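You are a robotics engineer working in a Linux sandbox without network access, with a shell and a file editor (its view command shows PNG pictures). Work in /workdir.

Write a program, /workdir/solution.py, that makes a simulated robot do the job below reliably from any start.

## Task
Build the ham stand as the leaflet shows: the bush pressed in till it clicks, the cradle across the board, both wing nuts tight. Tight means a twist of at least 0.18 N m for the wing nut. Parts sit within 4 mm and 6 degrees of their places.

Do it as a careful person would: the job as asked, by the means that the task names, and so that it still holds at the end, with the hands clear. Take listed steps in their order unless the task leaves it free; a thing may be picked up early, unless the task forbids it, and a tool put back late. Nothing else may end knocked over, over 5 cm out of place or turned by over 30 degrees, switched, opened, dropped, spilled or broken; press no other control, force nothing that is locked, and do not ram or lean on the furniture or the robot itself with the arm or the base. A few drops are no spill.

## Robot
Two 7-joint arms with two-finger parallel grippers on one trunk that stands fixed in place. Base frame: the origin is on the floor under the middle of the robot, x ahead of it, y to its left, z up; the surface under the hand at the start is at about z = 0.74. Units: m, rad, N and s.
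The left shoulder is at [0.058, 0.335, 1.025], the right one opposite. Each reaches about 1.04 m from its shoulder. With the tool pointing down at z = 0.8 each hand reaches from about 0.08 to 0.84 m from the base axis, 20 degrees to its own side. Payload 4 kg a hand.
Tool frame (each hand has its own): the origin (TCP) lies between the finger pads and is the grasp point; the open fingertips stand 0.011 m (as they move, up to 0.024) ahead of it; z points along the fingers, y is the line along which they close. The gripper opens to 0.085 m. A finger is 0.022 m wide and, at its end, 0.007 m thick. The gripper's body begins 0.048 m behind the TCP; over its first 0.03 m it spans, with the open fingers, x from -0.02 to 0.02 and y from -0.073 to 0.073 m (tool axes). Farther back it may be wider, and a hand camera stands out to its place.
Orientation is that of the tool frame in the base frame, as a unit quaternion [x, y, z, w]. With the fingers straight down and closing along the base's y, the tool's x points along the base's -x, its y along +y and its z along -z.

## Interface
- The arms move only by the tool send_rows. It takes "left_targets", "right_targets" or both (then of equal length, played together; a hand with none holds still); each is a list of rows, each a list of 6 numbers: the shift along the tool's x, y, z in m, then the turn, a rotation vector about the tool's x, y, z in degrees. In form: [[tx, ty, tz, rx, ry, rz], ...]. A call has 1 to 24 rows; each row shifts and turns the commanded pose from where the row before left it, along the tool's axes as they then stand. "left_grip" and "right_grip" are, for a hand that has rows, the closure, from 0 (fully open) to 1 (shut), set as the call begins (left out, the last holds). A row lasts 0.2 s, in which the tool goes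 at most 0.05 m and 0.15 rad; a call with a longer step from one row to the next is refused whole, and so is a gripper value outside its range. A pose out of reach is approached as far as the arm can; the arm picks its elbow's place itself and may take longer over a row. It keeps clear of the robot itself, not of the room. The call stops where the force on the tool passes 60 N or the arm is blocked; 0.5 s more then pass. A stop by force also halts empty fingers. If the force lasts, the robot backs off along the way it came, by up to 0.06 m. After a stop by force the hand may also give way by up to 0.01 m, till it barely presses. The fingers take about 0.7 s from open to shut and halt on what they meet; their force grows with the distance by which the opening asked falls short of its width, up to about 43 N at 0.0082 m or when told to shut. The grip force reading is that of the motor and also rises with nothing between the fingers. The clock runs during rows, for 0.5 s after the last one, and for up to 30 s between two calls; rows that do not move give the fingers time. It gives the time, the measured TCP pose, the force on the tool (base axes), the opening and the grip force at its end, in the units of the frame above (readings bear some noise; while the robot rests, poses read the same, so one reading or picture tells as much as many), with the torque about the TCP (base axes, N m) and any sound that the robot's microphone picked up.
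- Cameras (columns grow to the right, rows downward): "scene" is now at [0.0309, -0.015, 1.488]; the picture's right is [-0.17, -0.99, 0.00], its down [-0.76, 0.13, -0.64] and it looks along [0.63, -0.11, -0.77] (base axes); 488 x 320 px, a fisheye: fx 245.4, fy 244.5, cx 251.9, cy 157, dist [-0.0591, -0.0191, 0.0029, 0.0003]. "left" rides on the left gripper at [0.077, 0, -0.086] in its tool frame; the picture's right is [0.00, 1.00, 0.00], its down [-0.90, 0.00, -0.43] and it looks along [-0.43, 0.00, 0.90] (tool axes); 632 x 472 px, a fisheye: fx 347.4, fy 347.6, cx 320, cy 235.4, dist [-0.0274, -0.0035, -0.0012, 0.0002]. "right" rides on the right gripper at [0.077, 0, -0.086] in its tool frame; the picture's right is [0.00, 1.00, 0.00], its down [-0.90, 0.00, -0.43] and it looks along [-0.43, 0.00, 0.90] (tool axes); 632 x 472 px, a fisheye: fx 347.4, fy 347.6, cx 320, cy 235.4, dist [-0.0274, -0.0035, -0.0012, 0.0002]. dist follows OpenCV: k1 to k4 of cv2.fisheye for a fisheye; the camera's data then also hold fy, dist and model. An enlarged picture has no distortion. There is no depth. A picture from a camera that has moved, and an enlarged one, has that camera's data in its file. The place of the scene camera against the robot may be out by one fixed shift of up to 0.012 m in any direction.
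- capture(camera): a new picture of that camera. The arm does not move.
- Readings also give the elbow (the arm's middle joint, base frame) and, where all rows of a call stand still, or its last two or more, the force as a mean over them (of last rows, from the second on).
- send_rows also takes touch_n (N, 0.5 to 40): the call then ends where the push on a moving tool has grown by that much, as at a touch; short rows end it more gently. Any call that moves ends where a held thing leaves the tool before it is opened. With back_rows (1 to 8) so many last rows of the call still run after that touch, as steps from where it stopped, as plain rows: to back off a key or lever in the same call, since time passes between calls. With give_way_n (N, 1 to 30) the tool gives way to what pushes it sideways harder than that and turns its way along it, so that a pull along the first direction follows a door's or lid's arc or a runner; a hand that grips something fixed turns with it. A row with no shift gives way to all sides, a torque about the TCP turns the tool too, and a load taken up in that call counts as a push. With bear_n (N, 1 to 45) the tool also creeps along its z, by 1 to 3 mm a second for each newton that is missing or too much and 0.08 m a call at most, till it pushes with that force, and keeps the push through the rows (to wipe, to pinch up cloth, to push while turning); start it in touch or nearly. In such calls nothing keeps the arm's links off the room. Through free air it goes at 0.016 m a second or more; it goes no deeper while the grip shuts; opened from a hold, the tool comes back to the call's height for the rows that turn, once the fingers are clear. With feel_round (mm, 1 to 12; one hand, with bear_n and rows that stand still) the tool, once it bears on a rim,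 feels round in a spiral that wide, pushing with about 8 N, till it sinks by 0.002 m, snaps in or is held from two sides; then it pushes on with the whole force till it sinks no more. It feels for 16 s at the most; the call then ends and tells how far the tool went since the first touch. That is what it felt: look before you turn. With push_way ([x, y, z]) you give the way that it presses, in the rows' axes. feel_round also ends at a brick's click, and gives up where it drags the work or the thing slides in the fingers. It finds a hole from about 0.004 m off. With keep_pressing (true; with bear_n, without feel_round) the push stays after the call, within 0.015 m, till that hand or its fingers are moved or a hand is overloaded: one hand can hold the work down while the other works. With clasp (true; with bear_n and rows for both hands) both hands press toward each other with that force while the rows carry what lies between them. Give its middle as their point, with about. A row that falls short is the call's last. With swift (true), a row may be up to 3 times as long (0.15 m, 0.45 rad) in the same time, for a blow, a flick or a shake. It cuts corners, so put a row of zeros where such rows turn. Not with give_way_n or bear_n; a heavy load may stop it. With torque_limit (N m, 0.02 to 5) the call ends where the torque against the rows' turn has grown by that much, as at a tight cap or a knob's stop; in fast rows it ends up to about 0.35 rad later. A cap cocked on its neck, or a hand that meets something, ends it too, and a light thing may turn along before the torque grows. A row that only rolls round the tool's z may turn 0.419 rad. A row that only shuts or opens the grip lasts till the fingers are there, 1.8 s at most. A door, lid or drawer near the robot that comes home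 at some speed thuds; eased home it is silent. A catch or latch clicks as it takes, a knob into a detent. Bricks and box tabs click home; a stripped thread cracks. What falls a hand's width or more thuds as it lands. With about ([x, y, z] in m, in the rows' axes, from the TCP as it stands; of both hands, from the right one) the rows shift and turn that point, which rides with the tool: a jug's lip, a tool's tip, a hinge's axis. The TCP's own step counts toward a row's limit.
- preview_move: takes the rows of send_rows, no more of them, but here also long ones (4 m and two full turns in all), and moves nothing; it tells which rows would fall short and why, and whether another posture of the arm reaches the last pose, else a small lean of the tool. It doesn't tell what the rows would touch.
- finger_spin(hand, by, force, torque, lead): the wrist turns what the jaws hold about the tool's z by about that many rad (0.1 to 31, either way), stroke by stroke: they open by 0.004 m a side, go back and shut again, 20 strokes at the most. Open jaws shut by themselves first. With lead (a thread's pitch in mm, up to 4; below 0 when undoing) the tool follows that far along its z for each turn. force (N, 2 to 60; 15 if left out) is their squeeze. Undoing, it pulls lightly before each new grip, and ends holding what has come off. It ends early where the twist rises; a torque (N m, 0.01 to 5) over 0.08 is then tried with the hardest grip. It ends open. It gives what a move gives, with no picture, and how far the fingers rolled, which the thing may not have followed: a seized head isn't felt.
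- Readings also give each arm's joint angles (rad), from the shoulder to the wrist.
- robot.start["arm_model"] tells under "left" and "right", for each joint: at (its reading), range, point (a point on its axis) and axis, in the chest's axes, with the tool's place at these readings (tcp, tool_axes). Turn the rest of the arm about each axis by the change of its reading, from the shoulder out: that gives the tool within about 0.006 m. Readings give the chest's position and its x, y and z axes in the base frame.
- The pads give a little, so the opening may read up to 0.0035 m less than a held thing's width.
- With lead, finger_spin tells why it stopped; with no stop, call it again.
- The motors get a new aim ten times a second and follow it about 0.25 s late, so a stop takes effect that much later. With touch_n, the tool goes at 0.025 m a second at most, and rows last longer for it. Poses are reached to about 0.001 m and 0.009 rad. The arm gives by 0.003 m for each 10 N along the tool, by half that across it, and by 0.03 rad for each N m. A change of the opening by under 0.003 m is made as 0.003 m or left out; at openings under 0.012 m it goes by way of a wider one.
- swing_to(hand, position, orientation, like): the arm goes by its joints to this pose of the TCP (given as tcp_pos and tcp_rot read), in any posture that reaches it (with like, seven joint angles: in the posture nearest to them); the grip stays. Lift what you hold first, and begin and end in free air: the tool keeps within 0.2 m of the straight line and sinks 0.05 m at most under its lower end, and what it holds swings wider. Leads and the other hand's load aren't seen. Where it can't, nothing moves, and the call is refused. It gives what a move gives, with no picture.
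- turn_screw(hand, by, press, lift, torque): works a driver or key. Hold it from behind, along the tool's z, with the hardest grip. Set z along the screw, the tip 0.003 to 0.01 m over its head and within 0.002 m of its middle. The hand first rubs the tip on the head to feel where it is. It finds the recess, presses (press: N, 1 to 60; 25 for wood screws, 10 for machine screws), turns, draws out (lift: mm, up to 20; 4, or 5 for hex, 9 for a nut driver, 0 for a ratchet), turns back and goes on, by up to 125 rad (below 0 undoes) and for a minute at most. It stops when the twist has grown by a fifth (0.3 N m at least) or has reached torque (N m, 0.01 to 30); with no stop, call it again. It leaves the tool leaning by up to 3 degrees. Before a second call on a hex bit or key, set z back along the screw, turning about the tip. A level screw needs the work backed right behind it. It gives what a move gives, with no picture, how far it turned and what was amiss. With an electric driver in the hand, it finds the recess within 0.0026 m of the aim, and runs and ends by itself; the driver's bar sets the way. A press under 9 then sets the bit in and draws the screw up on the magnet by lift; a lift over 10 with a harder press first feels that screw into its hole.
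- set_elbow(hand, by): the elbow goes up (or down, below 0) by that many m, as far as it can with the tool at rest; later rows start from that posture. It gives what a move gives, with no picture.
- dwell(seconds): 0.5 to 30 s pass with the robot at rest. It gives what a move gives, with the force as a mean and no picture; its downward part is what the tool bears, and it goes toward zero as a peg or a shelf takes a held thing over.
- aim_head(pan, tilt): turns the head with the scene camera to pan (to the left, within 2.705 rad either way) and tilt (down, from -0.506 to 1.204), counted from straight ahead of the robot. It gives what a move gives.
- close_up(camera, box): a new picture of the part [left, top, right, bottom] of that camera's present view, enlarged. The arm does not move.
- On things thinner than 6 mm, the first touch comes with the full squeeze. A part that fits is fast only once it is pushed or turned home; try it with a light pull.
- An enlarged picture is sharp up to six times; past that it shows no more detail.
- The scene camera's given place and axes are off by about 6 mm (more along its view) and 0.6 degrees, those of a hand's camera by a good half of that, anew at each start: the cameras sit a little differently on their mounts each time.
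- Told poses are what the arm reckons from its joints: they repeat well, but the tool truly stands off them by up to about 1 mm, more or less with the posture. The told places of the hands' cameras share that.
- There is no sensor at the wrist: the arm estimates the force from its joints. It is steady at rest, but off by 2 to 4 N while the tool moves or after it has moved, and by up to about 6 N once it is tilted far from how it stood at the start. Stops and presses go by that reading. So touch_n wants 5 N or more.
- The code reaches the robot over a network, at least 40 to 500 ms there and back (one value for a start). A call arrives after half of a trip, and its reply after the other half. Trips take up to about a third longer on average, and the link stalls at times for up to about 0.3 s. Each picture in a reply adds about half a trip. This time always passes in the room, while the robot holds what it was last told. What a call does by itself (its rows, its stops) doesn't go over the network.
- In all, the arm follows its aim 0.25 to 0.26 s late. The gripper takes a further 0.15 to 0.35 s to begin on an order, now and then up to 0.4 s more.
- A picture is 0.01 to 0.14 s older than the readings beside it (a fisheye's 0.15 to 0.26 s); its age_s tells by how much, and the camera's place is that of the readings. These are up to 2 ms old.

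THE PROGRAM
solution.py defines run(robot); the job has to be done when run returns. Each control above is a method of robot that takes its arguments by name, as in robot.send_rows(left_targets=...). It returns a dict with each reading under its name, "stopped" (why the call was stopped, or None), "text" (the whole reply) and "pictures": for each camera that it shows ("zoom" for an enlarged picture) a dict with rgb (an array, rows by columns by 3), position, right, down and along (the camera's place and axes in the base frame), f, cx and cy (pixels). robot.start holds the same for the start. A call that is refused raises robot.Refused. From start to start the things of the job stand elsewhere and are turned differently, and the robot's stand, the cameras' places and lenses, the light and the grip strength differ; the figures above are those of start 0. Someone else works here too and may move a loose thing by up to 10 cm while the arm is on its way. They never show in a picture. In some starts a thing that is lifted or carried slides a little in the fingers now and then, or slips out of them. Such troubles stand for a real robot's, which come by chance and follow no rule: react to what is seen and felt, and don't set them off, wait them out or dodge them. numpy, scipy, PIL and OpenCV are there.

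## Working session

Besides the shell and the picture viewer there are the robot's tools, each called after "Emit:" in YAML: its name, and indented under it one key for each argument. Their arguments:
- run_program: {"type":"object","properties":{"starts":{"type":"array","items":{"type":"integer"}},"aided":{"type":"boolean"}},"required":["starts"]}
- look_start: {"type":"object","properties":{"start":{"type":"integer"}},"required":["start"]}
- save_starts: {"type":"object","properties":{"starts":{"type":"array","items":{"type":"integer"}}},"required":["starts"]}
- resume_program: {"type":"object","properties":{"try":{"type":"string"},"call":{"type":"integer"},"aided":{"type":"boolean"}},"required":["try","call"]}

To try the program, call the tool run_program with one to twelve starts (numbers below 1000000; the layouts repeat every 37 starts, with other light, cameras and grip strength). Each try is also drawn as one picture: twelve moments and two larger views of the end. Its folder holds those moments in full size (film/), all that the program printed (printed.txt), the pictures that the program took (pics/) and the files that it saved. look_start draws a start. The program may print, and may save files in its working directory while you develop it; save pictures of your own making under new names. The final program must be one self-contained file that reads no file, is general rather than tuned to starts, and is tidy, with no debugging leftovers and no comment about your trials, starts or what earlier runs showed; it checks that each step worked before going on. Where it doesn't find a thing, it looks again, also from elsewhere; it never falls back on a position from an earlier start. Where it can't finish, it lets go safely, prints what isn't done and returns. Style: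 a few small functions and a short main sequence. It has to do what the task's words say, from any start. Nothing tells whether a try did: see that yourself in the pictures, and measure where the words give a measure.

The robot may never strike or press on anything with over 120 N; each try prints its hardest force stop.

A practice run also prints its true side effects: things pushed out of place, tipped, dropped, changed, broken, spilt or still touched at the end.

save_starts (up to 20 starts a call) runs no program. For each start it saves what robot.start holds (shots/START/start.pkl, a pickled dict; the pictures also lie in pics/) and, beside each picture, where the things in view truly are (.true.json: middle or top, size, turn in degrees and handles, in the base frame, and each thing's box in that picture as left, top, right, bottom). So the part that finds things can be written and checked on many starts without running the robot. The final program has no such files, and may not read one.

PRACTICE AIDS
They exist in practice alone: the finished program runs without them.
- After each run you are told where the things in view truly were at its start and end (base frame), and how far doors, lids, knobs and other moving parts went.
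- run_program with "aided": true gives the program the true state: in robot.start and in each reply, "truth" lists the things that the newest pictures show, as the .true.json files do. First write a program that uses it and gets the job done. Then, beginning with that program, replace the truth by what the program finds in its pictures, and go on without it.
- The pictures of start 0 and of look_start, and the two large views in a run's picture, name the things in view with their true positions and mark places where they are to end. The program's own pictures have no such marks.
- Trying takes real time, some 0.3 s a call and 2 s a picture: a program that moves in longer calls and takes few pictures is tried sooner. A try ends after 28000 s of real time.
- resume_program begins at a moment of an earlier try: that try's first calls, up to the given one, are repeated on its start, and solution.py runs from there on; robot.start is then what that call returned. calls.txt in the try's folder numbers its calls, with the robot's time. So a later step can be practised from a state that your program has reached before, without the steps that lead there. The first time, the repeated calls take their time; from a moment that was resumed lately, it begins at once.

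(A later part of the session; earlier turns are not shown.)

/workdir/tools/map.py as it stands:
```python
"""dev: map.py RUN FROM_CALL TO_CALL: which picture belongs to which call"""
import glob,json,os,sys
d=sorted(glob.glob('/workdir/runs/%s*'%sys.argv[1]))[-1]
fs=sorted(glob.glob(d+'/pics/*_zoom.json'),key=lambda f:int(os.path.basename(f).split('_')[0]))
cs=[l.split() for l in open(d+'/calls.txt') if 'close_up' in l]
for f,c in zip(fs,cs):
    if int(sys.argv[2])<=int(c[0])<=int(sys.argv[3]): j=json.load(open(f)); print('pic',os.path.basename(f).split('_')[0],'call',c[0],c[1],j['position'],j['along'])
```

```bash
cd /workdir; cat src/g_bench.py src/h_skills.py
```

```text
# ---------------------------------------------------------------- the bench

def parts_in_order():
    """The parts in the leaflet's order, each with its seat on the board and the places on other parts that bear it."""
    def place(x, y, z, yaw=0):
        return shift(x * MM, y * MM, z * MM) @ turn("z", yaw)

    bush = Thing(BUSH, place(0, -125, -14))
    uprights = [Thing(UPRIGHT, place(42, 135, -16, 180)), Thing(UPRIGHT, place(-42, 135, -16))]
    grooves = [(upright, np.array([5, 0, 156]) * MM) for upright in uprights]
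    studs = [(upright, np.array([-3, 0, 232]) * MM) for upright in uprights]
    return [Thing(DISH, place(0, 10, -5.1)), bush, Thing(CRADLE, place(0, -125, -7), [(bush, 23 * MM * UP)]), *uprights,
            Thing(BRACE, place(0, 135, 80), grooves), Thing(SADDLE, place(0, 135, 140), studs),
            *(Thing(SLEEVE, place(x, 135, 166), [stud]) for x, stud in zip((45, -45), studs)),
            Thing(BAR, place(0, 135, 196), studs),
            *(Thing(NUT, place(x, 135, 209.8), [stud]) for x, stud in zip((45, -45), studs))]


class Bench:
    """The robot's hands and all that it knows to be on the table."""

    def __init__(self, robot):
        self.robot, self.hands = robot, [Hand(robot, "left"), Hand(robot, "right")]
        self.board, self.trays, self.parts = Thing(BOARD), [Thing(TRAY), Thing(TRAY)], parts_in_order()
        self.leaflet, self.holder = Thing(LEAFLET), Thing(HOLDER)
        self.battens = {kind: Thing(BATTENS[kind]) for kind in BATTENS}
        self.things = [self.board, *self.trays, self.leaflet, self.holder, *self.parts, *self.battens.values()]
        self.stocked, self.doubts, self.voids, self.mishaps = False, [], [], 0

    @property
    def undone(self):
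        return [part for part in self.parts if not part.done]

    def relief(self, *left_out):
        """The relief of all things and hands but some; a hand's load is left out with it."""
        left_out += tuple(hand.load for hand in self.hands if hand in left_out)
        return Relief([thing for thing in self.things + self.hands if thing not in left_out])

    def doubt(self, *things):
        self.doubts += [thing for thing in things if thing not in self.doubts]

    def other(self, hand):
        return self.hands[hand is self.hands[0]]

    def shift_board(self, pose):
        for part in self.parts:
            if part.seated:
                part.pose = pose @ inv(self.board.pose) @ part.pose
        self.board.pose = pose

    def make_way(self, hand):
        """Takes the other hand aside."""
        other = self.other(hand)
        if norm(spot(other.pose) - spot(other.home)) > 0.02:
            other.park(self.relief(other))


# ---------------------------------------------------------------- looking closely

SEEN, SURE = 0.55, 0.65
FROM_ABOVE = [(0, 0.3, 0), (12, 0.3, 0.4), (24, 0.3, 1.4), (36, 0.3, 3.2)]
FROM_ASIDE = [(55, 0.24, 0), (67, 0.24, 0.2), (45, 0.29, 0.8), (58, 0.3, 0.8), (70, 0.3, 1), (35, 0.34, 2)]


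def vantage(bench, hands, points, stands):
    """Brings the handiest camera to a free view of some points; gives its hand, or None where none gets there.

    A stand is a tilt from straight above, a distance and how little it is liked.
    """
    relief, poses, dislikes, choices = bench.relief(*hands), [], [], []
    for (tilt, distance, dislike), bearing in product(stands, range(0, 360, 20)):
        eye = shift(*points.mean(0)) @ turn("z", bearing) @ turn("x", tilt) @ DOWN @ shift(z=-distance)
        blind = np.mean([hidden(thinned(points, 40), carry(eye, [side, 0, 0]), relief.blockers) for side in (-0.06, 0.06)])
        poses += [eye @ turn("z", roll) @ turn("y", 13) @ shift(*-spot(CAMERA)) for roll in range(0, 360, 30)]
        dislikes += [dislike + 12 * blind + DICE.uniform(0, 3 * bool(bench.mishaps))] * 12
    poses = np.array(poses)
    hull = np.vstack([fingers(85).points[::4], BODY_SKIN])
    room = [relief.room(raised(poses @ shift(y=side), 10 * MM), hull, 20) for side in (-0.06, 0, 0.06)]
    dislikes = np.array(dislikes) + 2 * np.sum(np.less(room, 20 * MM), 0) + 4 * np.abs(poses[:, 2, 1])
    dislikes[room[1] <= 35 * MM] = np.inf
    for hand in hands:
        angles, cost = hand.arm.postures(poses)
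        cost = (cost + 0.4 * np.abs(angles - hand.angles).max(2)).min(1) + dislikes
        if len(hands) == 1:
            cost[((poses @ CAMERA)[:, 1, 3] - points[:, 1].mean()) * hand.side < 0.1] = np.inf
        choices += [(cost[i], hand, poses[i]) for i in np.argsort(cost)[:4] if np.isfinite(cost[i])]
    for cost, hand, T in sorted(choices, key=lambda choice: choice[0]):
        trace("vantage", hand.name, cost, spot(T @ CAMERA) - points.mean(0), T[:3, 0])
        if len(hands) > 1:
            bench.make_way(hand)
        hand.open(85)
        if hand.travel(T, bench.relief(hand)):
            return hand
    return None


def look(hand, points, relief, views=()):
    """Makes up a pair of pictures of some points, from either side of the hand's stand."""
    views, step = list(views), max(35 * MM, 0.25 * norm(spot(hand.stand @ hand.mount) - points.mean(0)))
    first = 1 if carry(inv(hand.stand), spot(hand.pose))[1] > -step / 2 else -1
    for side, up in ((1, 10), (-1, 10), (1, 35), (-1, 35), (-0.7, 0), (0.7, 0), (0, 0), (0, 40)):
        T = hand.withdrawn(hand.stand @ shift(y=first * side * step), up * MM)
        apart = all(norm(spot(T @ hand.mount) - spot(view.pose)) > 0.68 * step for view in views)
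        if len(views) < 2 and apart and hand.can_glide(hand.pose, T, relief, hand.angles, 6 * MM):
            hand.glide(T)
            views.append(hand.view(points, relief.blockers))
    return views or [hand.view(points, relief.blockers)]


def hover(kind, T, relief):
    """How far a part is over the ground under its foot, and over the highest thing under it."""
    points = carry(T, kind.solid.skin)
    gaps = points[:, 2] - relief.height(points)
    return np.percentile(gaps[points[:, 2] < points[:, 2].min() + 2 * MM], 70), np.percentile(gaps, 1)


def grounded(kind, T, views, relief):
    """A pose moved along the line of sight till the part stands on the ground, and till it rests on what is under it."""
    ray = carry(T, kind.solid.middle) - np.mean([spot(view.pose) for view in views], 0)
    return [shift(*-gap * ray / min(ray[2], -0.5 * norm(ray))) @ T for gap in np.clip(hover(kind, T, relief), -0.03, 0.03)]


def measure(views, kind, guess, relief):
    """Fits a part that lies about there to some views: level on the ground, else level, else leaning in any way."""
    middle, level = carry(guess, kind.solid.middle), kind.levelled(guess)[0]
    low, high = grounded(kind, level, views, relief)
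    leans = [turn(turn("z", bearing)[:3, 0], lean) for lean, bearing in product((11, 24), range(0, 360, 45))]
    leaning = [grounded(kind, shift(*middle) @ lean @ shift(*-middle) @ guess, views, relief)[1] for lean in leans]
    ways = [([low], 3, (4, 4, 0.3), (0.05, 0.05, 4), 0, 0.97), ([level, high], 2, 4, (0.05, 0.05, 4), 0.04, 0.93),
            ([guess], 3, 4, 6, 0.19, 0.78), (leaning, 1, 3, 4, 0.2, 0.7)]
    best, lead = None, -1
    for starts, tries, mm, degrees, doubt, enough in ways:
        if lead < enough:
            found = max((fit(views, kind.solid, T, freedom(mm, degrees, pivot=T[:3, :3] @ kind.solid.middle), tries)
                         for T in starts), key=lambda found: found.evidence)
            if found.match - doubt > lead:
                best, lead = found, found.match - doubt
    level = kind.levelled(best.pose)[0]
    trace("measure", views, kind.solid, *best[:2], guess)
    return best._replace(pose=level) if kind is NUT and swivel(level, best.pose) < 10 else best


def identify(views, kind, guess, relief):
    """Measures a part, in another way round than guessed where the views clearly speak for that."""
    first, *others = (measure(views, kind, pose, relief) for pose in kind.lookalikes(guess))
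    return max([first] + [other for other in others if outweighs(other, first)], key=lambda found: found.evidence)


def outweighs(one, other):
    return one.evidence > other.evidence + 0.1 * abs(other.evidence) + 3


def examine(bench, hand, thing):
    """Measures from close by where a part is; gives the pictures."""
    views = look(hand, thing.points, bench.relief(hand))
    T, match, _ = identify(views, thing.kind, thing.pose, bench.relief(thing, *bench.hands))
    if match < SEEN:
        raise Trouble(f"the {thing.kind.name} is not where it was", thing)
    thing.pose = T
    return views


def find_load(hand, views, blur):
    """Finds a hand's load in some views, where it was gripped or where it has slid to; an upright may slide far."""
    kind, guess = hand.load.kind, hand.pose @ hand.in_hand
    askew = 7 if kind is NUT else 0.4

    def fitted(T, mm, degrees, tries):
        play = np.hypot((mm, 0.3, mm), blur)
        return fit(views, kind.solid, T, freedom(play, degrees, hand.pose, spot(hand.pose) - spot(T)), tries)

    best = fitted(guess, 1, (0.4, 1.2, 0.4), 3)
    for drops in [(0,), (15, 30, 45, 60)][:1 + (kind is UPRIGHT)]:
        slid = max((fitted(guess @ shift(z=-drop * MM), 4, (askew, 8, askew), 6) for drop in drops),
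                   key=lambda found: found.evidence)
        best = slid if outweighs(slid, best) else best
    trace("load", views, kind.solid, *best[:2], guess)
    if best.match < SEEN:
        raise Trouble(f"the {kind.name} is not in the fingers as it was")
    return best.pose


def check_load(hand):
    """Measures with its own camera how the part sits in a hand."""
    points = carry(hand.pose, hand.burden())
    hand.hold(find_load(hand, [hand.view(points[points[:, 2] < hand.pose[2, 3] + 20 * MM], widest=460)], 0.3))


# ---------------------------------------------------------------- taking and putting

def pick(bench, move):
    """Comes over a part, looks where it lies, grips and lifts it; gives whether the grip still suited."""
    hand, thing = move.hand, move.thing
    G, width = (column[move.grip] for column in thing.kind.grips[:2])
    thing.pose, T = move.source, move.source @ G
    thing.shunned.append((hand, T))
    bench.make_way(hand)
    hand.open(opening_for(width))
    hand.reach(backed(T, STANDOFF), bench.relief(hand), [T, raised(T, LIFT)])
    examine(bench, hand, thing)
    around, tools = bench.relief(hand, thing), np.array([raised(thing.pose @ G, lift * MM) for lift in (0, 0.5, 1, 1.5)])
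    tools = tools[np.isfinite(clearance(around, tools, width))]
    if not len(tools) or swivel(thing.pose, move.source) > 20:
        return False
    hand.reach(backed(tools[0], STANDOFF), bench.relief(hand), tools[:1])
    if not hand.glide(tools[0], pace=5 * MM, touch_n=9):
        raise Trouble(f"something is in the way to the {thing.kind.name}", thing)
    if around.room(tools[:1], fingers(width).points, 1)[0] < 1.5 * MM:
        feel_ground(hand)
    hand.open(0)
    trace("gripped", hand.width / MM, width, six(inv(thing.pose @ G) @ hand.pose), hand.force)
    if not max((width - 5) * MM, EMPTY) < hand.width < (width + 2) * MM:
        bench.voids += [thing.middle] * int(hand.width < EMPTY)
        release(hand)
        raise Trouble(f"the fingers missed the {thing.kind.name}", thing)
    off = untwist(inv(hand.pose) @ thing.pose @ G) * [1, 0, 1, 0, 1, 0]
    hand.load, hand.in_hand, hand.origin = thing, twist(off) @ inv(G), thing.pose
    hand.go(raised(hand.pose, LIFT), pace=12 * MM)
    return True


def feel_ground(hand):
    """Brings the fingertips right down to the ground, for a part that hardly stands over it."""
    trace("ground?", hand.pose[2, 3] / MM)
    if not hand.glide(raised(hand.pose, -5 * MM), pace=0.8 * MM, touch_n=5):
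        trace("ground!", hand.pose[2, 3] / MM, hand.force)
        hand.glide(raised(hand.pose, MM))
    trace("ground.", hand.pose[2, 3] / MM, hand.force)


def release(hand):
    hand.load = None
    hand.open(opening_for(round(hand.width / MM) + 1))
    hand.go(backed(hand.pose, STANDOFF), pace=15 * MM)


def lower(hand, level, force, pace=2 * MM):
    """Lowers the load straight down to a level or till it is borne; gives how far over that level it stays."""
    hand.glide(raised(hand.pose, level - hand.load.pose[2, 3]), pace=pace, touch_n=force)
    return hand.load.pose[2, 3] - level


def set_down(bench, hand, pose):
    T = pose @ inv(hand.in_hand)
    hand.reach(raised(T, LIFT), bench.relief(hand), [T, backed(T, STANDOFF)])
    check_load(hand)
    hand.glide(raised(pose @ inv(hand.in_hand), 4 * MM), pace=5 * MM, touch_n=9)
    lower(hand, pose[2, 3] - 2.5 * MM, 6)
    release(hand)


def put_aside(bench, hand):
    """Puts a load on the table or back where it lay, feeling for the touch, however it may sit in the fingers."""
    kind, relief = hand.load.kind, bench.relief(*bench.hands)
    with suppress(Trouble):
        check_load(hand)
    poses = np.array([stop @ twin for stop in stops_for(kind, bench.board, relief) for twin in kind.twins] + [hand.origin])
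    tools = poses @ inv(hand.in_hand)
    costs = tool_costs(hand, tools, round(hand.width / MM), relief)
    for i, height in product([*np.argsort(costs)[:3], -1], (2 * LIFT, LIFT)):
        bench.make_way(hand)
        if hand.travel(raised(tools[i], height), bench.relief(hand), [tools[i]]):
            lower(hand, poses[i, 2, 3] - 10 * MM, 6, 4 * MM)
            return release(hand)
    raise Trouble(f"there is nowhere to put the {kind.name}")


def sweep_out(bench, thing):
    """Pushes a part that no hand can grip towards open ground with the shut fingertips."""
    push = plan_push(bench, thing)
    if push:
        hand, first, last, way = push
        bench.make_way(hand)
        hand.open(0)
        hand.reach(backed(first, STANDOFF), bench.relief(hand), [first, last])
        if hand.glide(first, pace=5 * MM, touch_n=9):
            hand.glide(last, pace=3 * MM, touch_n=9)
            thing.pose = shift(*way) @ thing.pose
        trace("pushed", hand.name, way / MM, six(inv(last) @ hand.pose), angle(first[:3, 2], -UP))
        hand.go(backed(hand.pose, STANDOFF), pace=15 * MM)


# ---------------------------------------------------------------- fitting

def lower_part(kind):
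    return kind.solid.points[kind.solid.points[:, 2] < 70 * MM]


def find_seat(bench, thing, views):
    """Measures the board, or the parts that are to bear this one, and gives the seat's pose."""
    board = bench.board
    if not thing.bearers:
        tie = freedom((5, 5, 1.5), (0.05, 0.05, 1.5), pivot=board.pose[:3, :3] @ spot(thing.seat))
        T, match, _ = fit(views, BOARD.solid, board.pose, tie)
        trace("board", views, board.kind.solid, T, match, board.pose)
        if match < SEEN:
            raise Trouble("the board is not where it was", board)
        bench.shift_board(at([*spot(T)[:2], board.pose[2, 3]], levelled(T, STANDING)))
        return T @ thing.seat
    for bearer, mark in thing.bearers:
        tie = freedom((3, 3, 1.5), 0.7, pivot=bearer.pose[:3, :3] @ mark)
        T, match, _ = fit(views, bearer.kind.solid, bearer.pose, tie)
        trace("bearer", views, bearer.kind.solid, T, match, bearer.pose)
        if match < SEEN:
            raise Trouble(f"the {bearer.kind.name} is not where it was", bearer)
        bearer.pose = T
    seen = np.array([carry(bearer.pose, mark) for bearer, mark in thing.bearers])
    drawn = np.array([carry(board.pose @ bearer.seat, mark) for bearer, mark in thing.bearers])
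    trace("span", norm(seen[-1] - seen[0]) / MM, (seen - drawn) / MM)
    yaw = heading(seen[-1] - seen[0]) - heading(drawn[-1] - drawn[0])
    return shift(*seen.mean(0)) @ turn("z", yaw) @ shift(*-drawn.mean(0)) @ board.pose @ thing.seat


def sight(bench, hand):
    """Has the free hand measure the load and its seat in the same pictures; gives the seat's pose."""
    thing, eye = hand.load, bench.other(hand)
    seat, foot = bench.board.pose @ thing.seat, lower_part(thing.kind)
    points = np.vstack([carry(thing.pose, foot), carry(raised(seat, thing.kind.depth / 2), foot)])
    if not vantage(bench, [eye], points, FROM_ASIDE):
        raise Trouble(f"no camera gets to see the place of the {thing.kind.name}")
    views = look(eye, np.vstack([points, square(spot(seat), 35 * MM)]), bench.relief(eye))
    T = find_load(hand, views, 1.8)
    eye.drift = shift(*spot(hand.pose) - spot(T @ inv(hand.in_hand)))
    hand.hold(eye.drift @ T)
    for view in views:
        view.pose = eye.drift @ view.pose
    return find_seat(bench, thing, views)


def twice(step, bench, *arguments):
    """Runs a step that only looks, and once more, from elsewhere, if it fails."""
    try:
        return step(bench, *arguments)
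    except Trouble as trouble:
        trace("TROUBLE", "once:", trouble)
        bench.mishaps += 1
        return step(bench, *arguments)


def square(centre, half):
    return centre + np.array(list(product((-half, half), (-half, half), (0,))))


def poise(hand, pose):
    """Brings the load to a pose, and again from a little above while its foot is off to the side."""
    T = pose @ inv(hand.in_hand)
    hand.glide(raised(T, max(hand.pose[2, 3] - T[2, 3], 0) + 2 * MM), T, pace=5 * MM, touch_n=12)
    for _ in range(3):
        miss = spot(pose) - spot(hand.load.pose)
        trace("poise", six(inv(pose) @ hand.load.pose))
        if norm(miss[:2]) < 0.4 * MM or hand.reply["stopped"]:
            return
        T = shift(*0.6 * miss) @ hand.pose
        hand.go(raised(T, 3 * MM), T, pace=2 * MM)


def peck(hand, seat, tries):
    """Lowers the load into the mouth of its seat, each time where that most likely is after the misses so far."""
    spots = spot(seat) + np.array(list(product(np.arange(-2.4, 2.5, 0.15), np.arange(-2.4, 2.5, 0.15), [0]))) * MM
    likely = 1 / (1 + (norm(spots - spot(seat), axis=1) / (1.2 * MM)) ** 2)
    mouth = seat[2, 3] + hand.load.kind.depth
    for _ in range(tries):
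        aim = spots[likely.argmax()]
        poise(hand, at(np.r_[aim[:2], mouth + 2.5 * MM], seat))
        left = lower(hand, mouth - 7 * MM, 6)
        trace("peck", (aim - spot(seat)) / MM, six(inv(seat) @ hand.load.pose), hand.force, hand.reply["stopped"])
        if 7 * MM - left > min(hand.load.kind.depth / 2, 3.5 * MM):
            return True
        likely *= 1 - 0.85 * np.exp(-(norm((spots - spot(hand.load.pose))[:, :2], axis=1) / (0.75 * MM)) ** 3)
        hand.go(raised(hand.pose, 5 * MM))
    return False


def insert(bench, hand, twin):
    """Brings the load down into its seat and gives the seat's pose."""
    kind = hand.load.kind
    for tries in (4, 10, 16):
        check_load(hand)
        seat = twice(sight, bench, hand) @ twin
        if peck(hand, seat, tries):
            if kind.depth > 15 * MM:
                lower(hand, seat[2, 3] + 4 * MM, 14, 5 * MM)
                trace("slide", six(inv(seat) @ hand.load.pose), hand.force, hand.reply["stopped"])
            lower(hand, seat[2, 3] - 3 * MM, 9)
            trace("down", six(inv(seat) @ hand.load.pose), hand.force, hand.reply["stopped"])
            return seat
        hand.go(raised(seat @ inv(hand.in_hand), kind.rise))
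    raise Trouble(f"the {kind.name} does not go in")


def seat_part(bench, hand, pose):
    """Carries the load to its seat, lets it go there and has the other hand look whether it sits."""
    thing, eye, T = hand.load, bench.other(hand), pose @ inv(hand.in_hand)
    hand.reach(raised(T, thing.kind.rise), bench.relief(hand), [T, backed(T, STANDOFF)])
    hand.heard = ""
    seat = insert(bench, hand, inv(bench.board.pose @ thing.seat) @ pose)
    bench.doubt(thing)
    release(hand)
    thing.fast |= thing.kind is BUSH and "snap" in hand.heard
    views = look(eye, carry(seat, thing.kind.solid.points), bench.relief(eye))
    T, match, _ = best_fit(views, thing.kind.solid, (thing.pose, seat), freedom((1.5, 1.5, 4), 1.5))
    trace("seated", views, thing.kind.solid, T, match, seat)
    if match < SEEN or not sits(thing.kind, T, seat):
        raise Trouble(f"the {thing.kind.name} is not in its seat")
    bench.doubts.remove(thing)
    thing.pose, thing.seated = T, True


def sits(kind, T, seat):
    """Whether a part is in a seat; the bush may still stand proud of it."""
    off = (carry(T, kind.solid.middle) - carry(seat, kind.solid.middle)) / MM
    skew = min(kind.skew(T, seat @ seating) for seating in kind.seatings)
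    return norm(off[:2]) < 5 and -7 < off[2] < (8 if kind is BUSH else 4) and skew < (16 if kind is NUT else 5)


# ---------------------------------------------------------------- making fast

def press_home(bench, bush):
    """Presses on the bush with the shut fingertips, harder each time, till it snaps in."""
    hand, T = upright_over(bench, carry(bush.pose, [0, 0, BUSH.solid.high[2]]), 0)
    bench.make_way(hand)
    hand.open(0)
    hand.reach(raised(T, 12 * MM), bench.relief(hand), [T])
    hand.heard = ""
    hand.glide(raised(T, -5 * MM), pace=2 * MM, touch_n=6)
    for force in (15, 25, 35, 45):
        if "snap" not in hand.heard:
            hand.send(np.zeros((10, 6)), bear_n=force, push_way=(-hand.pose[2, :3]).tolist())
            trace("press", force, spot(hand.pose) / MM, hand.force, hand.reply["stopped"])
    hand.glide(raised(hand.pose, STANDOFF))
    if "snap" not in hand.heard:
        raise Trouble("the bush does not click", bush)
    bush.pose, bush.fast = at([*spot(bush.pose)[:2], (bench.board.pose @ bush.seat)[2, 3]], bush.pose), True


def upright_over(bench, point, opening):
    """The hand and tool pose that bring the fingertips to a point most nearly from above, the wrist's roll midway."""
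    choices = []
    for hand, tilt in product(bench.hands, range(0, 26, 3)):
        T = shift(*point) @ turn(np.cross(point - hand.arm.shoulder, UP), tilt) @ DOWN @ shift(z=-fingertip(opening * MM))
        poses = np.array([T @ turn("z", roll) for roll in range(0, 360, 10)])
        angles, cost = hand.arm.postures(poses)
        cost = (np.maximum(cost, hand.arm.postures(backed(poses, LIFT))[1]) + 3 * np.abs(angles[..., 6])).min(1)
        choices.append((cost.min() + (tilt / 10) ** 2, hand, poses[cost.argmin()]))
    return min(choices, key=lambda choice: choice[0])[1:]


FORK, FORK_DEPTH, FORK_PLAY, STROKE, TWIST = 21, 8 * MM, 33, 122, 0.3


def rolled(A, B):
    """How far B is turned against A round A's z."""
    return heading((inv(A) @ B)[:3, 0])


def follow_nut(nut, views, mm, degrees):
    T, match, _ = fit(views, NUT.solid, nut.pose, freedom(mm, (0.3, 0.3, degrees)))
    trace("nut", views, NUT.solid, T, match, nut.pose)
    if match < SEEN:
        raise Trouble("the wing nut is not to be seen on its stud", nut)
    nut.pose = T


def stroke(hand, nut, midway):
    """Sets the jaws over a nut's wings like a fork and turns it; gives after how far its twist stopped them, or None."""
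    T = at(carry(nut.pose, FORK_DEPTH * UP) - fingertip(FORK * MM) * midway[:3, 2], midway)
    start = (rolled(T, nut.pose) + STROKE) % 180 - STROKE
    hand.roll(start - rolled(T, hand.pose), 20)
    hand.go(backed(T, 18 * MM) @ turn("z", start), T @ turn("z", start), pace=9 * MM, touch_n=9)
    hand.roll(STROKE - start, 10.5, torque_limit=TWIST)
    stopped, end = hand.reply["stopped"], rolled(T, hand.pose)
    trace("stroke", start, end, stopped, hand.reply[hand.name + "_moment"] @ hand.pose[:3, 2], hand.width / MM, hand.force)
    for _ in range(2 if stopped else 0):
        hand.roll(end - 25 - rolled(T, hand.pose), 10)
    hand.stand = backed(at(spot(T), hand.pose), LIFT)
    hand.go(hand.stand)
    nut.pose = at(spot(nut.pose), turn("z", -max(end - start - FORK_PLAY - 10 * bool(stopped), 0)) @ nut.pose)
    return end - start - FORK_PLAY if "torque" in str(stopped) else None


def screw_down(bench, nut):
    """Turns a nut till its twist stops a stroke, and the next one at once, and looks whether it is down on the bar."""
    hand, midway = upright_over(bench, carry(nut.pose, FORK_DEPTH * UP), FORK)
    bench.make_way(hand)
    hand.open(FORK)
    rolls = [midway @ turn("z", roll) for roll in np.linspace(-STROKE, STROKE, 11)]
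    hand.reach(backed(midway, LIFT), bench.relief(hand), rolls)
    points, stops = square(carry(nut.pose, FORK_DEPTH * UP), 22 * MM), [None]
    follow_nut(nut, look(hand, points, bench.relief(hand)), (4, 4, 2), 25)
    hand.go(hand.stand)
    for _ in range(20):
        stops.append(stroke(hand, nut, midway))
        tight = None not in stops[-2:] and -5 < stops[-1] < 32
        if tight:
            break
        follow_nut(nut, [hand.view(points, bench.relief(hand).blockers)], (1.5, 1.5, 1), 12)
    views, bar = look(hand, points, bench.relief(hand)), next(part for part in bench.parts if part.kind is BAR)
    follow_nut(nut, views, 1.5, 12)
    T = fit(views, BAR.solid, bar.pose, freedom(2, 0.5)).pose
    gap = nut.pose[2, 3] - carry(T, BAR.solid.middle)[2] - 4 * MM
    trace("bar", views, BAR.solid, T, 1.0, bar.pose, gap / MM)
    if not tight or gap > 2.8 * MM:
        raise Trouble("the wing nut is not tight")
    nut.fast = True
```

```bash
cd /workdir; python3 tools/map.py 078_start35 400 1300 2>&1 | head -150; cat runs/078_start35/printed.txt 2>/dev/null | head -60; ls runs | tail -8
```

```text
pic 451 call 400 921.0 [0.6018, -0.1001, 0.9652] [0.0018, 0.9441, -0.3296]
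pic 459 call 408 942.5 [0.6608, 0.2954, 0.8888] [-0.6481, -0.0067, -0.7615]
pic 462 call 411 945.0 [0.6607, 0.3656, 0.888] [-0.6508, -0.0033, -0.7593]
pic 472 call 420 978.4 [0.5138, 0.1676, 0.9746] [-0.3814, -0.6556, -0.6517]
pic 483 call 431 999.7 [0.5604, 0.0029, 1.0091] [-0.5598, 0.328, -0.7609]
pic 486 call 434 1002.1 [0.6006, 0.072, 1.01] [-0.5595, 0.3281, -0.7611]
pic 496 call 443 1018.4 [0.5809, 0.0432, 1.0008] [0.0019, 0.6434, -0.7655]
pic 501 call 448 1032.8 [0.3952, 0.1166, 1.0364] [0.4282, 0.3721, -0.8235]
pic 504 call 451 1035.2 [0.4047, 0.049, 1.0004] [0.4282, 0.373, -0.8232]
pic 516 call 463 1053.0 [0.3979, 0.1005, 1.0298] [0.4283, 0.3722, -0.8235]
pic 519 call 466 1055.3 [0.4048, 0.0495, 1.0] [0.4279, 0.3728, -0.8234]
pic 527 call 473 1075.1 [0.6927, -0.2997, 0.8839] [-0.6523, 0.0178, -0.7578]
pic 530 call 476 1077.5 [0.6952, -0.2158, 0.8848] [-0.6464, 0.0177, -0.7627]
pic 539 call 485 1097.8 [0.4744, 0.0307, 0.9131] [0.0011, 0.7593, -0.6508]
pic 552 call 497 1120.0 [0.552, 0.0513, 0.9536] [-0.4309, 0.0076, -0.9024]
pic 555 call 500 1122.3 [0.5516, 0.0999, 0.9436] [-0.4312, 0.0018, -0.9023]
pic 563 call 508 1135.9 [0.7008, 0.1543, 1.1474] [-0.433, -0.0017, -0.9015]
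pic 567 call 512 1144.0 [0.6856, -0.0433, 1.1128] [-0.0, 0.6731, -0.7396]
pic 570 call 515 1147.6 [0.5664, -0.0441, 1.1123] [0.0012, 0.6805, -0.7328]
pic 574 call 519 1153.7 [0.6998, -0.1273, 1.0783] [-0.0024, 0.8408, -0.5415]
pic 577 call 522 1157.2 [0.5505, -0.1292, 1.0767] [0.0019, 0.844, -0.5364]
pic 580 call 525 1160.2 [0.7011, 0.1543, 1.147] [-0.4329, -0.0017, -0.9015]
pic 594 call 538 1188.9 [0.6575, 0.3611, 1.0582] [0.3167, -0.8698, -0.3785]
pic 597 call 541 1191.7 [0.5447, 0.3189, 1.06] [0.3154, -0.8669, -0.3859]
pic 602 call 546 1207.8 [0.5383, -0.034, 1.0214] [0.3354, 0.9235, -0.186]
pic 605 call 549 1211.2 [0.6488, -0.0732, 1.0222] [0.3361, 0.9245, -0.1797]
pic 610 call 554 1222.5 [0.6677, 0.1552, 1.0705] [-0.0432, -0.2132, -0.976]
pic 613 call 556 1242.9 [0.6677, 0.1552, 1.0704] [-0.0433, -0.2132, -0.976]
pic 616 call 559 1247.4 [0.6279, 0.1615, 1.0797] [-0.0357, -0.2118, -0.9767]
pic 618 call 561 1252.9 [0.6279, 0.1615, 1.0798] [-0.0356, -0.2119, -0.9767]
pic 620 call 563 1256.4 [0.6279, 0.1615, 1.0798] [-0.0356, -0.2119, -0.9766]
pic 625 call 568 1268.1 [0.5831, 0.2309, 1.064] [-0.0058, 0.0071, -1.0]
pic 627 call 570 1292.3 [0.5831, 0.2309, 1.064] [-0.0058, 0.0071, -1.0]
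pic 629 call 572 1298.6 [0.5831, 0.2309, 1.064] [-0.0058, 0.0071, -1.0]
pic 631 call 574 1304.8 [0.5831, 0.2309, 1.064] [-0.0058, 0.0071, -1.0]
pic 636 call 578 1313.5 [0.6441, 0.0197, 1.0705] [-0.201, 0.0742, -0.9767]
pic 638 call 580 1334.6 [0.6441, 0.0197, 1.0704] [-0.2011, 0.0743, -0.9767]
pic 640 call 582 1337.5 [0.6441, 0.0197, 1.0704] [-0.2011, 0.0743, -0.9767]
pic 642 call 584 1340.0 [0.6441, 0.0197, 1.0704] [-0.2011, 0.0743, -0.9767]
pic 645 call 587 1345.5 [0.8135, 0.2121, 1.0705] [-0.2215, -0.001, -0.9752]
pic 647 call 589 1367.1 [0.8136, 0.2126, 1.0707] [-0.2202, -0.0011, -0.9755]
pic 649 call 591 1373.5 [0.8136, 0.2127, 1.0705] [-0.2201, -0.0011, -0.9755]
pic 652 call 593 1380.2 [0.8136, 0.2129, 1.0705] [-0.2201, -0.001, -0.9755]
pic 655 call 596 1391.5 [0.6946, -0.0015, 1.0437] [0.1947, 0.0378, -0.9802]
pic 657 call 598 1416.5 [0.6946, -0.0014, 1.0437] [0.1947, 0.0378, -0.9802]
pic 659 call 600 1422.6 [0.6946, -0.0014, 1.0437] [0.1947, 0.0378, -0.9802]
pic 661 call 602 1428.3 [0.6946, -0.0014, 1.0437] [0.1947, 0.0378, -0.9802]
pic 664 call 605 1438.5 [0.4744, 0.2202, 1.0694] [-0.1373, -0.1693, -0.9759]
pic 668 call 608 1462.1 [0.4738, 0.019, 1.0703] [-0.2056, -0.0758, -0.9757]
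pic 671 call 611 1487.9 [0.645, 0.4188, 1.0703] [0.0351, -0.2128, -0.9764]
pic 673 call 613 1508.8 [0.645, 0.4188, 1.0703] [0.035, -0.2128, -0.9764]
pic 676 call 616 1516.4 [0.7137, 0.4341, 1.0806] [0.0409, -0.2136, -0.9761]
pic 678 call 618 1530.0 [0.7137, 0.4341, 1.0806] [0.0409, -0.2136, -0.9761]
pic 682 call 621 1539.1 [0.5656, 0.4071, 1.0804] [0.0407, -0.2137, -0.9761]
pic 684 call 623 1553.1 [0.5656, 0.4071, 1.0804] [0.0407, -0.2136, -0.9761]
pic 687 call 626 1566.1 [0.8145, 0.4201, 1.0698] [-0.2019, -0.0764, -0.9764]
pic 689 call 628 1586.8 [0.8145, 0.4201, 1.0699] [-0.2018, -0.0763, -0.9764]
pic 692 call 631 1594.1 [0.8395, 0.3428, 1.0798] [-0.2074, -0.0727, -0.9755]
pic 694 call 633 1604.9 [0.8396, 0.3429, 1.0798] [-0.2075, -0.0726, -0.9755]
pic 696 call 635 1610.7 [0.8396, 0.3429, 1.0798] [-0.2075, -0.0726, -0.9755]
pic 700 call 638 1621.4 [0.4758, 0.4198, 1.0702] [-0.0036, -0.2169, -0.9762]
pic 704 call 642 1651.9 [0.6239, -0.2389, 1.0643] [0.0, -0.0121, -0.9999]
pic 706 call 644 1672.1 [0.6239, -0.2389, 1.0642] [-0.0001, -0.0121, -0.9999]
pic 708 call 646 1677.8 [0.6239, -0.2389, 1.0642] [-0.0001, -0.0121, -0.9999]
pic 711 call 649 1684.9 [0.6943, -0.2664, 1.0734] [-0.0068, -0.0058, -1.0]
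pic 713 call 651 1696.8 [0.6943, -0.2664, 1.0733] [-0.007, -0.0059, -1.0]
pic 717 call 654 1706.1 [0.7613, -0.2117, 1.0636] [-0.0082, -0.009, -0.9999]
pic 719 call 656 1727.5 [0.7613, -0.2117, 1.0637] [-0.0082, -0.009, -0.9999]
pic 721 call 658 1733.4 [0.7613, -0.2117, 1.0637] [-0.0082, -0.009, -0.9999]
pic 723 call 660 1739.6 [0.7613, -0.2117, 1.0637] [-0.0082, -0.009, -0.9999]
pic 727 call 664 1755.1 [0.4751, -0.1808, 1.0705] [-0.14, 0.1684, -0.9757]
pic 731 call 668 1780.8 [0.6437, 0.6196, 1.0712] [0.0031, -0.2129, -0.9771]
pic 734 call 670 1799.2 [0.6437, 0.6196, 1.0714] [0.0032, -0.2129, -0.9771]
pic 736 call 672 1804.3 [0.6437, 0.6196, 1.0714] [0.0032, -0.2129, -0.9771]
pic 739 call 675 1810.7 [0.7056, 0.6164, 1.0797] [-0.0033, -0.2132, -0.977]
pic 741 call 677 1819.6 [0.7056, 0.6164, 1.0796] [-0.0035, -0.2133, -0.977]
pic 744 call 680 1830.7 [0.7533, 0.6088, 1.0636] [-0.0094, -0.0023, -1.0]
pic 746 call 682 1850.8 [0.7533, 0.6088, 1.0637] [-0.0093, -0.0022, -1.0]
pic 749 call 685 1857.7 [0.767, 0.5278, 1.0731] [-0.0092, -0.0018, -1.0]
pic 751 call 687 1867.5 [0.767, 0.5278, 1.0731] [-0.0092, -0.0018, -1.0]
pic 753 call 689 1873.3 [0.767, 0.5279, 1.0731] [-0.0092, -0.0018, -1.0]
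pic 756 call 692 1883.5 [0.4743, 0.6201, 1.0702] [-0.2118, 0.0352, -0.9767]
pic 759 call 694 1901.2 [0.4743, 0.6201, 1.0701] [-0.2118, 0.0352, -0.9767]
pic 761 call 696 1906.3 [0.4743, 0.6201, 1.0701] [-0.2118, 0.0352, -0.9767]
pic 765 call 700 1916.3 [0.6442, -0.3801, 1.0701] [-0.1873, 0.1066, -0.9765]
pic 767 call 702 1933.8 [0.6442, -0.3801, 1.07] [-0.1875, 0.1066, -0.9764]
pic 769 call 704 1939.2 [0.6442, -0.3801, 1.07] [-0.1875, 0.1066, -0.9764]
pic 771 call 706 1944.6 [0.6442, -0.3801, 1.07] [-0.1875, 0.1066, -0.9764]
pic 774 call 709 1953.2 [0.8145, -0.3813, 1.0708] [-0.2101, 0.04, -0.9769]
pic 777 call 712 1977.7 [0.4756, -0.3814, 1.0702] [-0.0009, 0.2193, -0.9757]
pic 779 call 714 1997.3 [0.4756, -0.3814, 1.0702] [-0.0008, 0.2194, -0.9757]
pic 783 call 717 2005.7 [0.6441, -0.5811, 1.0702] [-0.0377, 0.2134, -0.9763]
pic 785 call 719 2024.1 [0.6441, -0.5812, 1.0701] [-0.0378, 0.2134, -0.9763]
pic 788 call 722 2030.7 [0.5768, -0.5925, 1.081] [-0.0375, 0.2133, -0.9763]
pic 790 call 724 2040.2 [0.5768, -0.5925, 1.0809] [-0.0377, 0.2133, -0.9763]
pic 792 call 726 2046.0 [0.5768, -0.5925, 1.0809] [-0.0377, 0.2133, -0.9763]
pic 795 call 729 2054.1 [0.775, -0.5326, 1.0637] [-0.0058, 0.0085, -0.9999]
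pic 797 call 731 2075.6 [0.7751, -0.5326, 1.0636] [-0.006, 0.0085, -0.9999]
pic 799 call 733 2081.5 [0.775, -0.5326, 1.0636] [-0.006, 0.0085, -0.9999]
pic 801 call 735 2087.3 [0.775, -0.5326, 1.0636] [-0.006, 0.0085, -0.9999]
pic 804 call 738 2095.8 [0.4746, -0.5804, 1.0704] [0.0399, 0.21, -0.9769]
pic 807 call 740 2114.8 [0.4746, -0.5804, 1.0705] [0.0401, 0.21, -0.9769]
pic 809 call 742 2120.4 [0.4746, -0.5804, 1.0705] [0.0401, 0.21, -0.9769]
pic 811 call 744 2126.2 [0.4746, -0.5804, 1.0705] [0.0401, 0.21, -0.9769]
pic 816 call 749 2138.8 [0.5715, -0.1782, 0.8808] [-0.6314, 0.7531, -0.1846]
pic 819 call 752 2141.5 [0.6635, -0.1021, 0.88] [-0.6308, 0.7547, -0.1799]
pic 824 call 757 2153.2 [0.538, -0.0332, 1.0212] [0.336, 0.9246, -0.1799]
pic 827 call 760 2155.8 [0.6503, -0.074, 1.0217] [0.3348, 0.9247, -0.181]
pic 832 call 765 2167.2 [0.6242, 0.019, 1.0713] [-0.0355, 0.2128, -0.9765]
pic 834 call 767 2186.5 [0.6242, 0.019, 1.0713] [-0.0355, 0.2128, -0.9765]
pic 836 call 769 2192.5 [0.6241, 0.019, 1.0713] [-0.0355, 0.2128, -0.9765]
pic 839 call 772 2199.6 [0.6433, 0.0206, 1.0703] [-0.0354, 0.2123, -0.9766]
pic 841 call 774 2219.9 [0.6433, 0.0206, 1.0702] [-0.0356, 0.2123, -0.9766]
pic 843 call 776 2226.0 [0.6433, 0.0206, 1.0702] [-0.0356, 0.2123, -0.9766]
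pic 846 call 778 2232.0 [0.6433, 0.0206, 1.0702] [-0.0356, 0.2123, -0.9766]
pic 849 call 781 2239.1 [0.5602, 0.0045, 1.0793] [-0.0358, 0.2129, -0.9765]
pic 852 call 784 2252.9 [0.4745, 0.02, 1.0705] [-0.0014, 0.2206, -0.9753]
pic 855 call 787 2276.1 [0.7931, 0.0787, 1.0642] [-0.093, -0.0593, -0.9939]
pic 857 call 789 2298.5 [0.7931, 0.0787, 1.0641] [-0.0932, -0.0592, -0.9939]
pic 859 call 791 2304.2 [0.7931, 0.0787, 1.0641] [-0.0932, -0.0592, -0.9939]
pic 862 call 794 2312.4 [0.7444, 0.0229, 1.0806] [-0.0949, -0.0541, -0.994]
pic 864 call 796 2325.1 [0.7443, 0.0229, 1.0805] [-0.0951, -0.0541, -0.994]
pic 868 call 800 2339.8 [0.5838, -0.1916, 1.0637] [-0.0081, -0.0031, -1.0]
pic 871 call 802 2361.9 [0.5838, -0.1916, 1.0637] [-0.0082, -0.0031, -1.0]
pic 873 call 804 2367.7 [0.5838, -0.1916, 1.0637] [-0.0082, -0.0031, -1.0]
pic 875 call 806 2373.8 [0.5838, -0.1916, 1.0637] [-0.0082, -0.0031, -1.0]
pic 879 call 810 2388.5 [0.5838, 0.2315, 1.0637] [-0.0131, 0.0005, -0.9999]
pic 881 call 812 2411.4 [0.5838, 0.2315, 1.0637] [-0.013, 0.0004, -0.9999]
pic 884 call 815 2415.0 [0.5748, 0.1915, 1.0735] [-0.0044, 0.0003, -1.0]
pic 891 call 822 2434.2 [0.6658, 0.2653, 1.0627] [0.0255, -0.1805, -0.9832]
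pic 894 call 825 2437.4 [0.5965, 0.2566, 1.0629] [0.0229, -0.1806, -0.9833]
pic 904 call 835 2463.7 [0.6671, 0.1174, 1.0397] [-0.0005, 0.1862, -0.9825]
pic 908 call 839 2473.3 [0.5354, -0.0325, 0.9011] [0.3403, 0.9214, -0.1875]
pic 911 call 842 2475.9 [0.6481, -0.0732, 0.8999] [0.3334, 0.9254, -0.1801]
pic 915 call 846 2483.1 [0.5106, -0.0594, 0.9649] [0.3171, 0.8872, -0.3352]
pic 918 call 849 2485.9 [0.6504, -0.1106, 0.9664] [0.321, 0.8863, -0.3337]
pic 922 call 852 2490.7 [0.6671, 0.1173, 1.0397] [-0.0004, 0.1862, -0.9825]
pic 934 call 864 2516.6 [0.0339, 0.0049, 1.4904] [0.6602, 0.0358, -0.7502]
pic 938 call 868 2524.6 [0.7121, 0.119, 1.0665] [-0.0819, 0.1983, -0.9767]
pic 943 call 873 2534.6 [0.2938, 0.0527, 1.0512] [0.9086, -0.1557, -0.3876]
pic 946 call 876 2538.2 [0.273, -0.0663, 1.0511] [0.9108, -0.1598, -0.3809]
pic 953 call 883 2554.2 [0.478, 0.0315, 0.9928] [-0.1657, -0.2902, -0.9425]
pic 956 call 886 2557.4 [0.5371, -0.0024, 0.9944] [-0.1667, -0.2893, -0.9426]
pic 969 call 899 2577.9 [0.7135, 0.2751, 1.1189] [0.0495, -0.3382, -0.9398]
pic 982 call 912 2612.0 [0.2124, -0.0101, 1.0715] [0.9289, 0.1635, -0.3322]
pic 985 call 915 2615.0 [0.2393, -0.159, 1.0722] [0.9281, 0.165, -0.334]
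pic 992 call 922 2633.5 [0.6007, 0.0908, 0.8843] [-0.472, -0.8147, -0.3368]
pic 995 call 925 2636.1 [0.526, 0.1342, 0.8838] [-0.4723, -0.8147, -0.3365]
pic 1007 call 936 2652.9 [0.6982, 0.3849, 1.0061] [0.1296, -0.9345, -0.3315]
pic 1018 call 947 2676.6 [0.6071, 0.1728, 1.0487] [0.0039, -0.9254, -0.3791]
Setback: something is in the way to the upright.
Setback: no hand gets at the upright.
Setback: no hand gets at the upright.
Setback: no hand gets at the upright.
Setback: no hand gets at the upright.
Setback: the upright is not where it was.
Setback: the board is not where it was.
Setback: the upright was held up on its way down.
Setback: the upright was held up on its way down.
Setback: the upright was held up on its way down.
Setback: the upright was held up on its way down.
Setback: something is in the way to the upright.
Setback: the upright was held up on its way down.
Setback: the upright does not go in.
Not done: upright, brace, saddle, sleeve, sleeve, bar, wing nut, wing nut.
075_start34
076_start34
077_start15
077_start23
077_start34
078_start35
078_start36
078_start97
```

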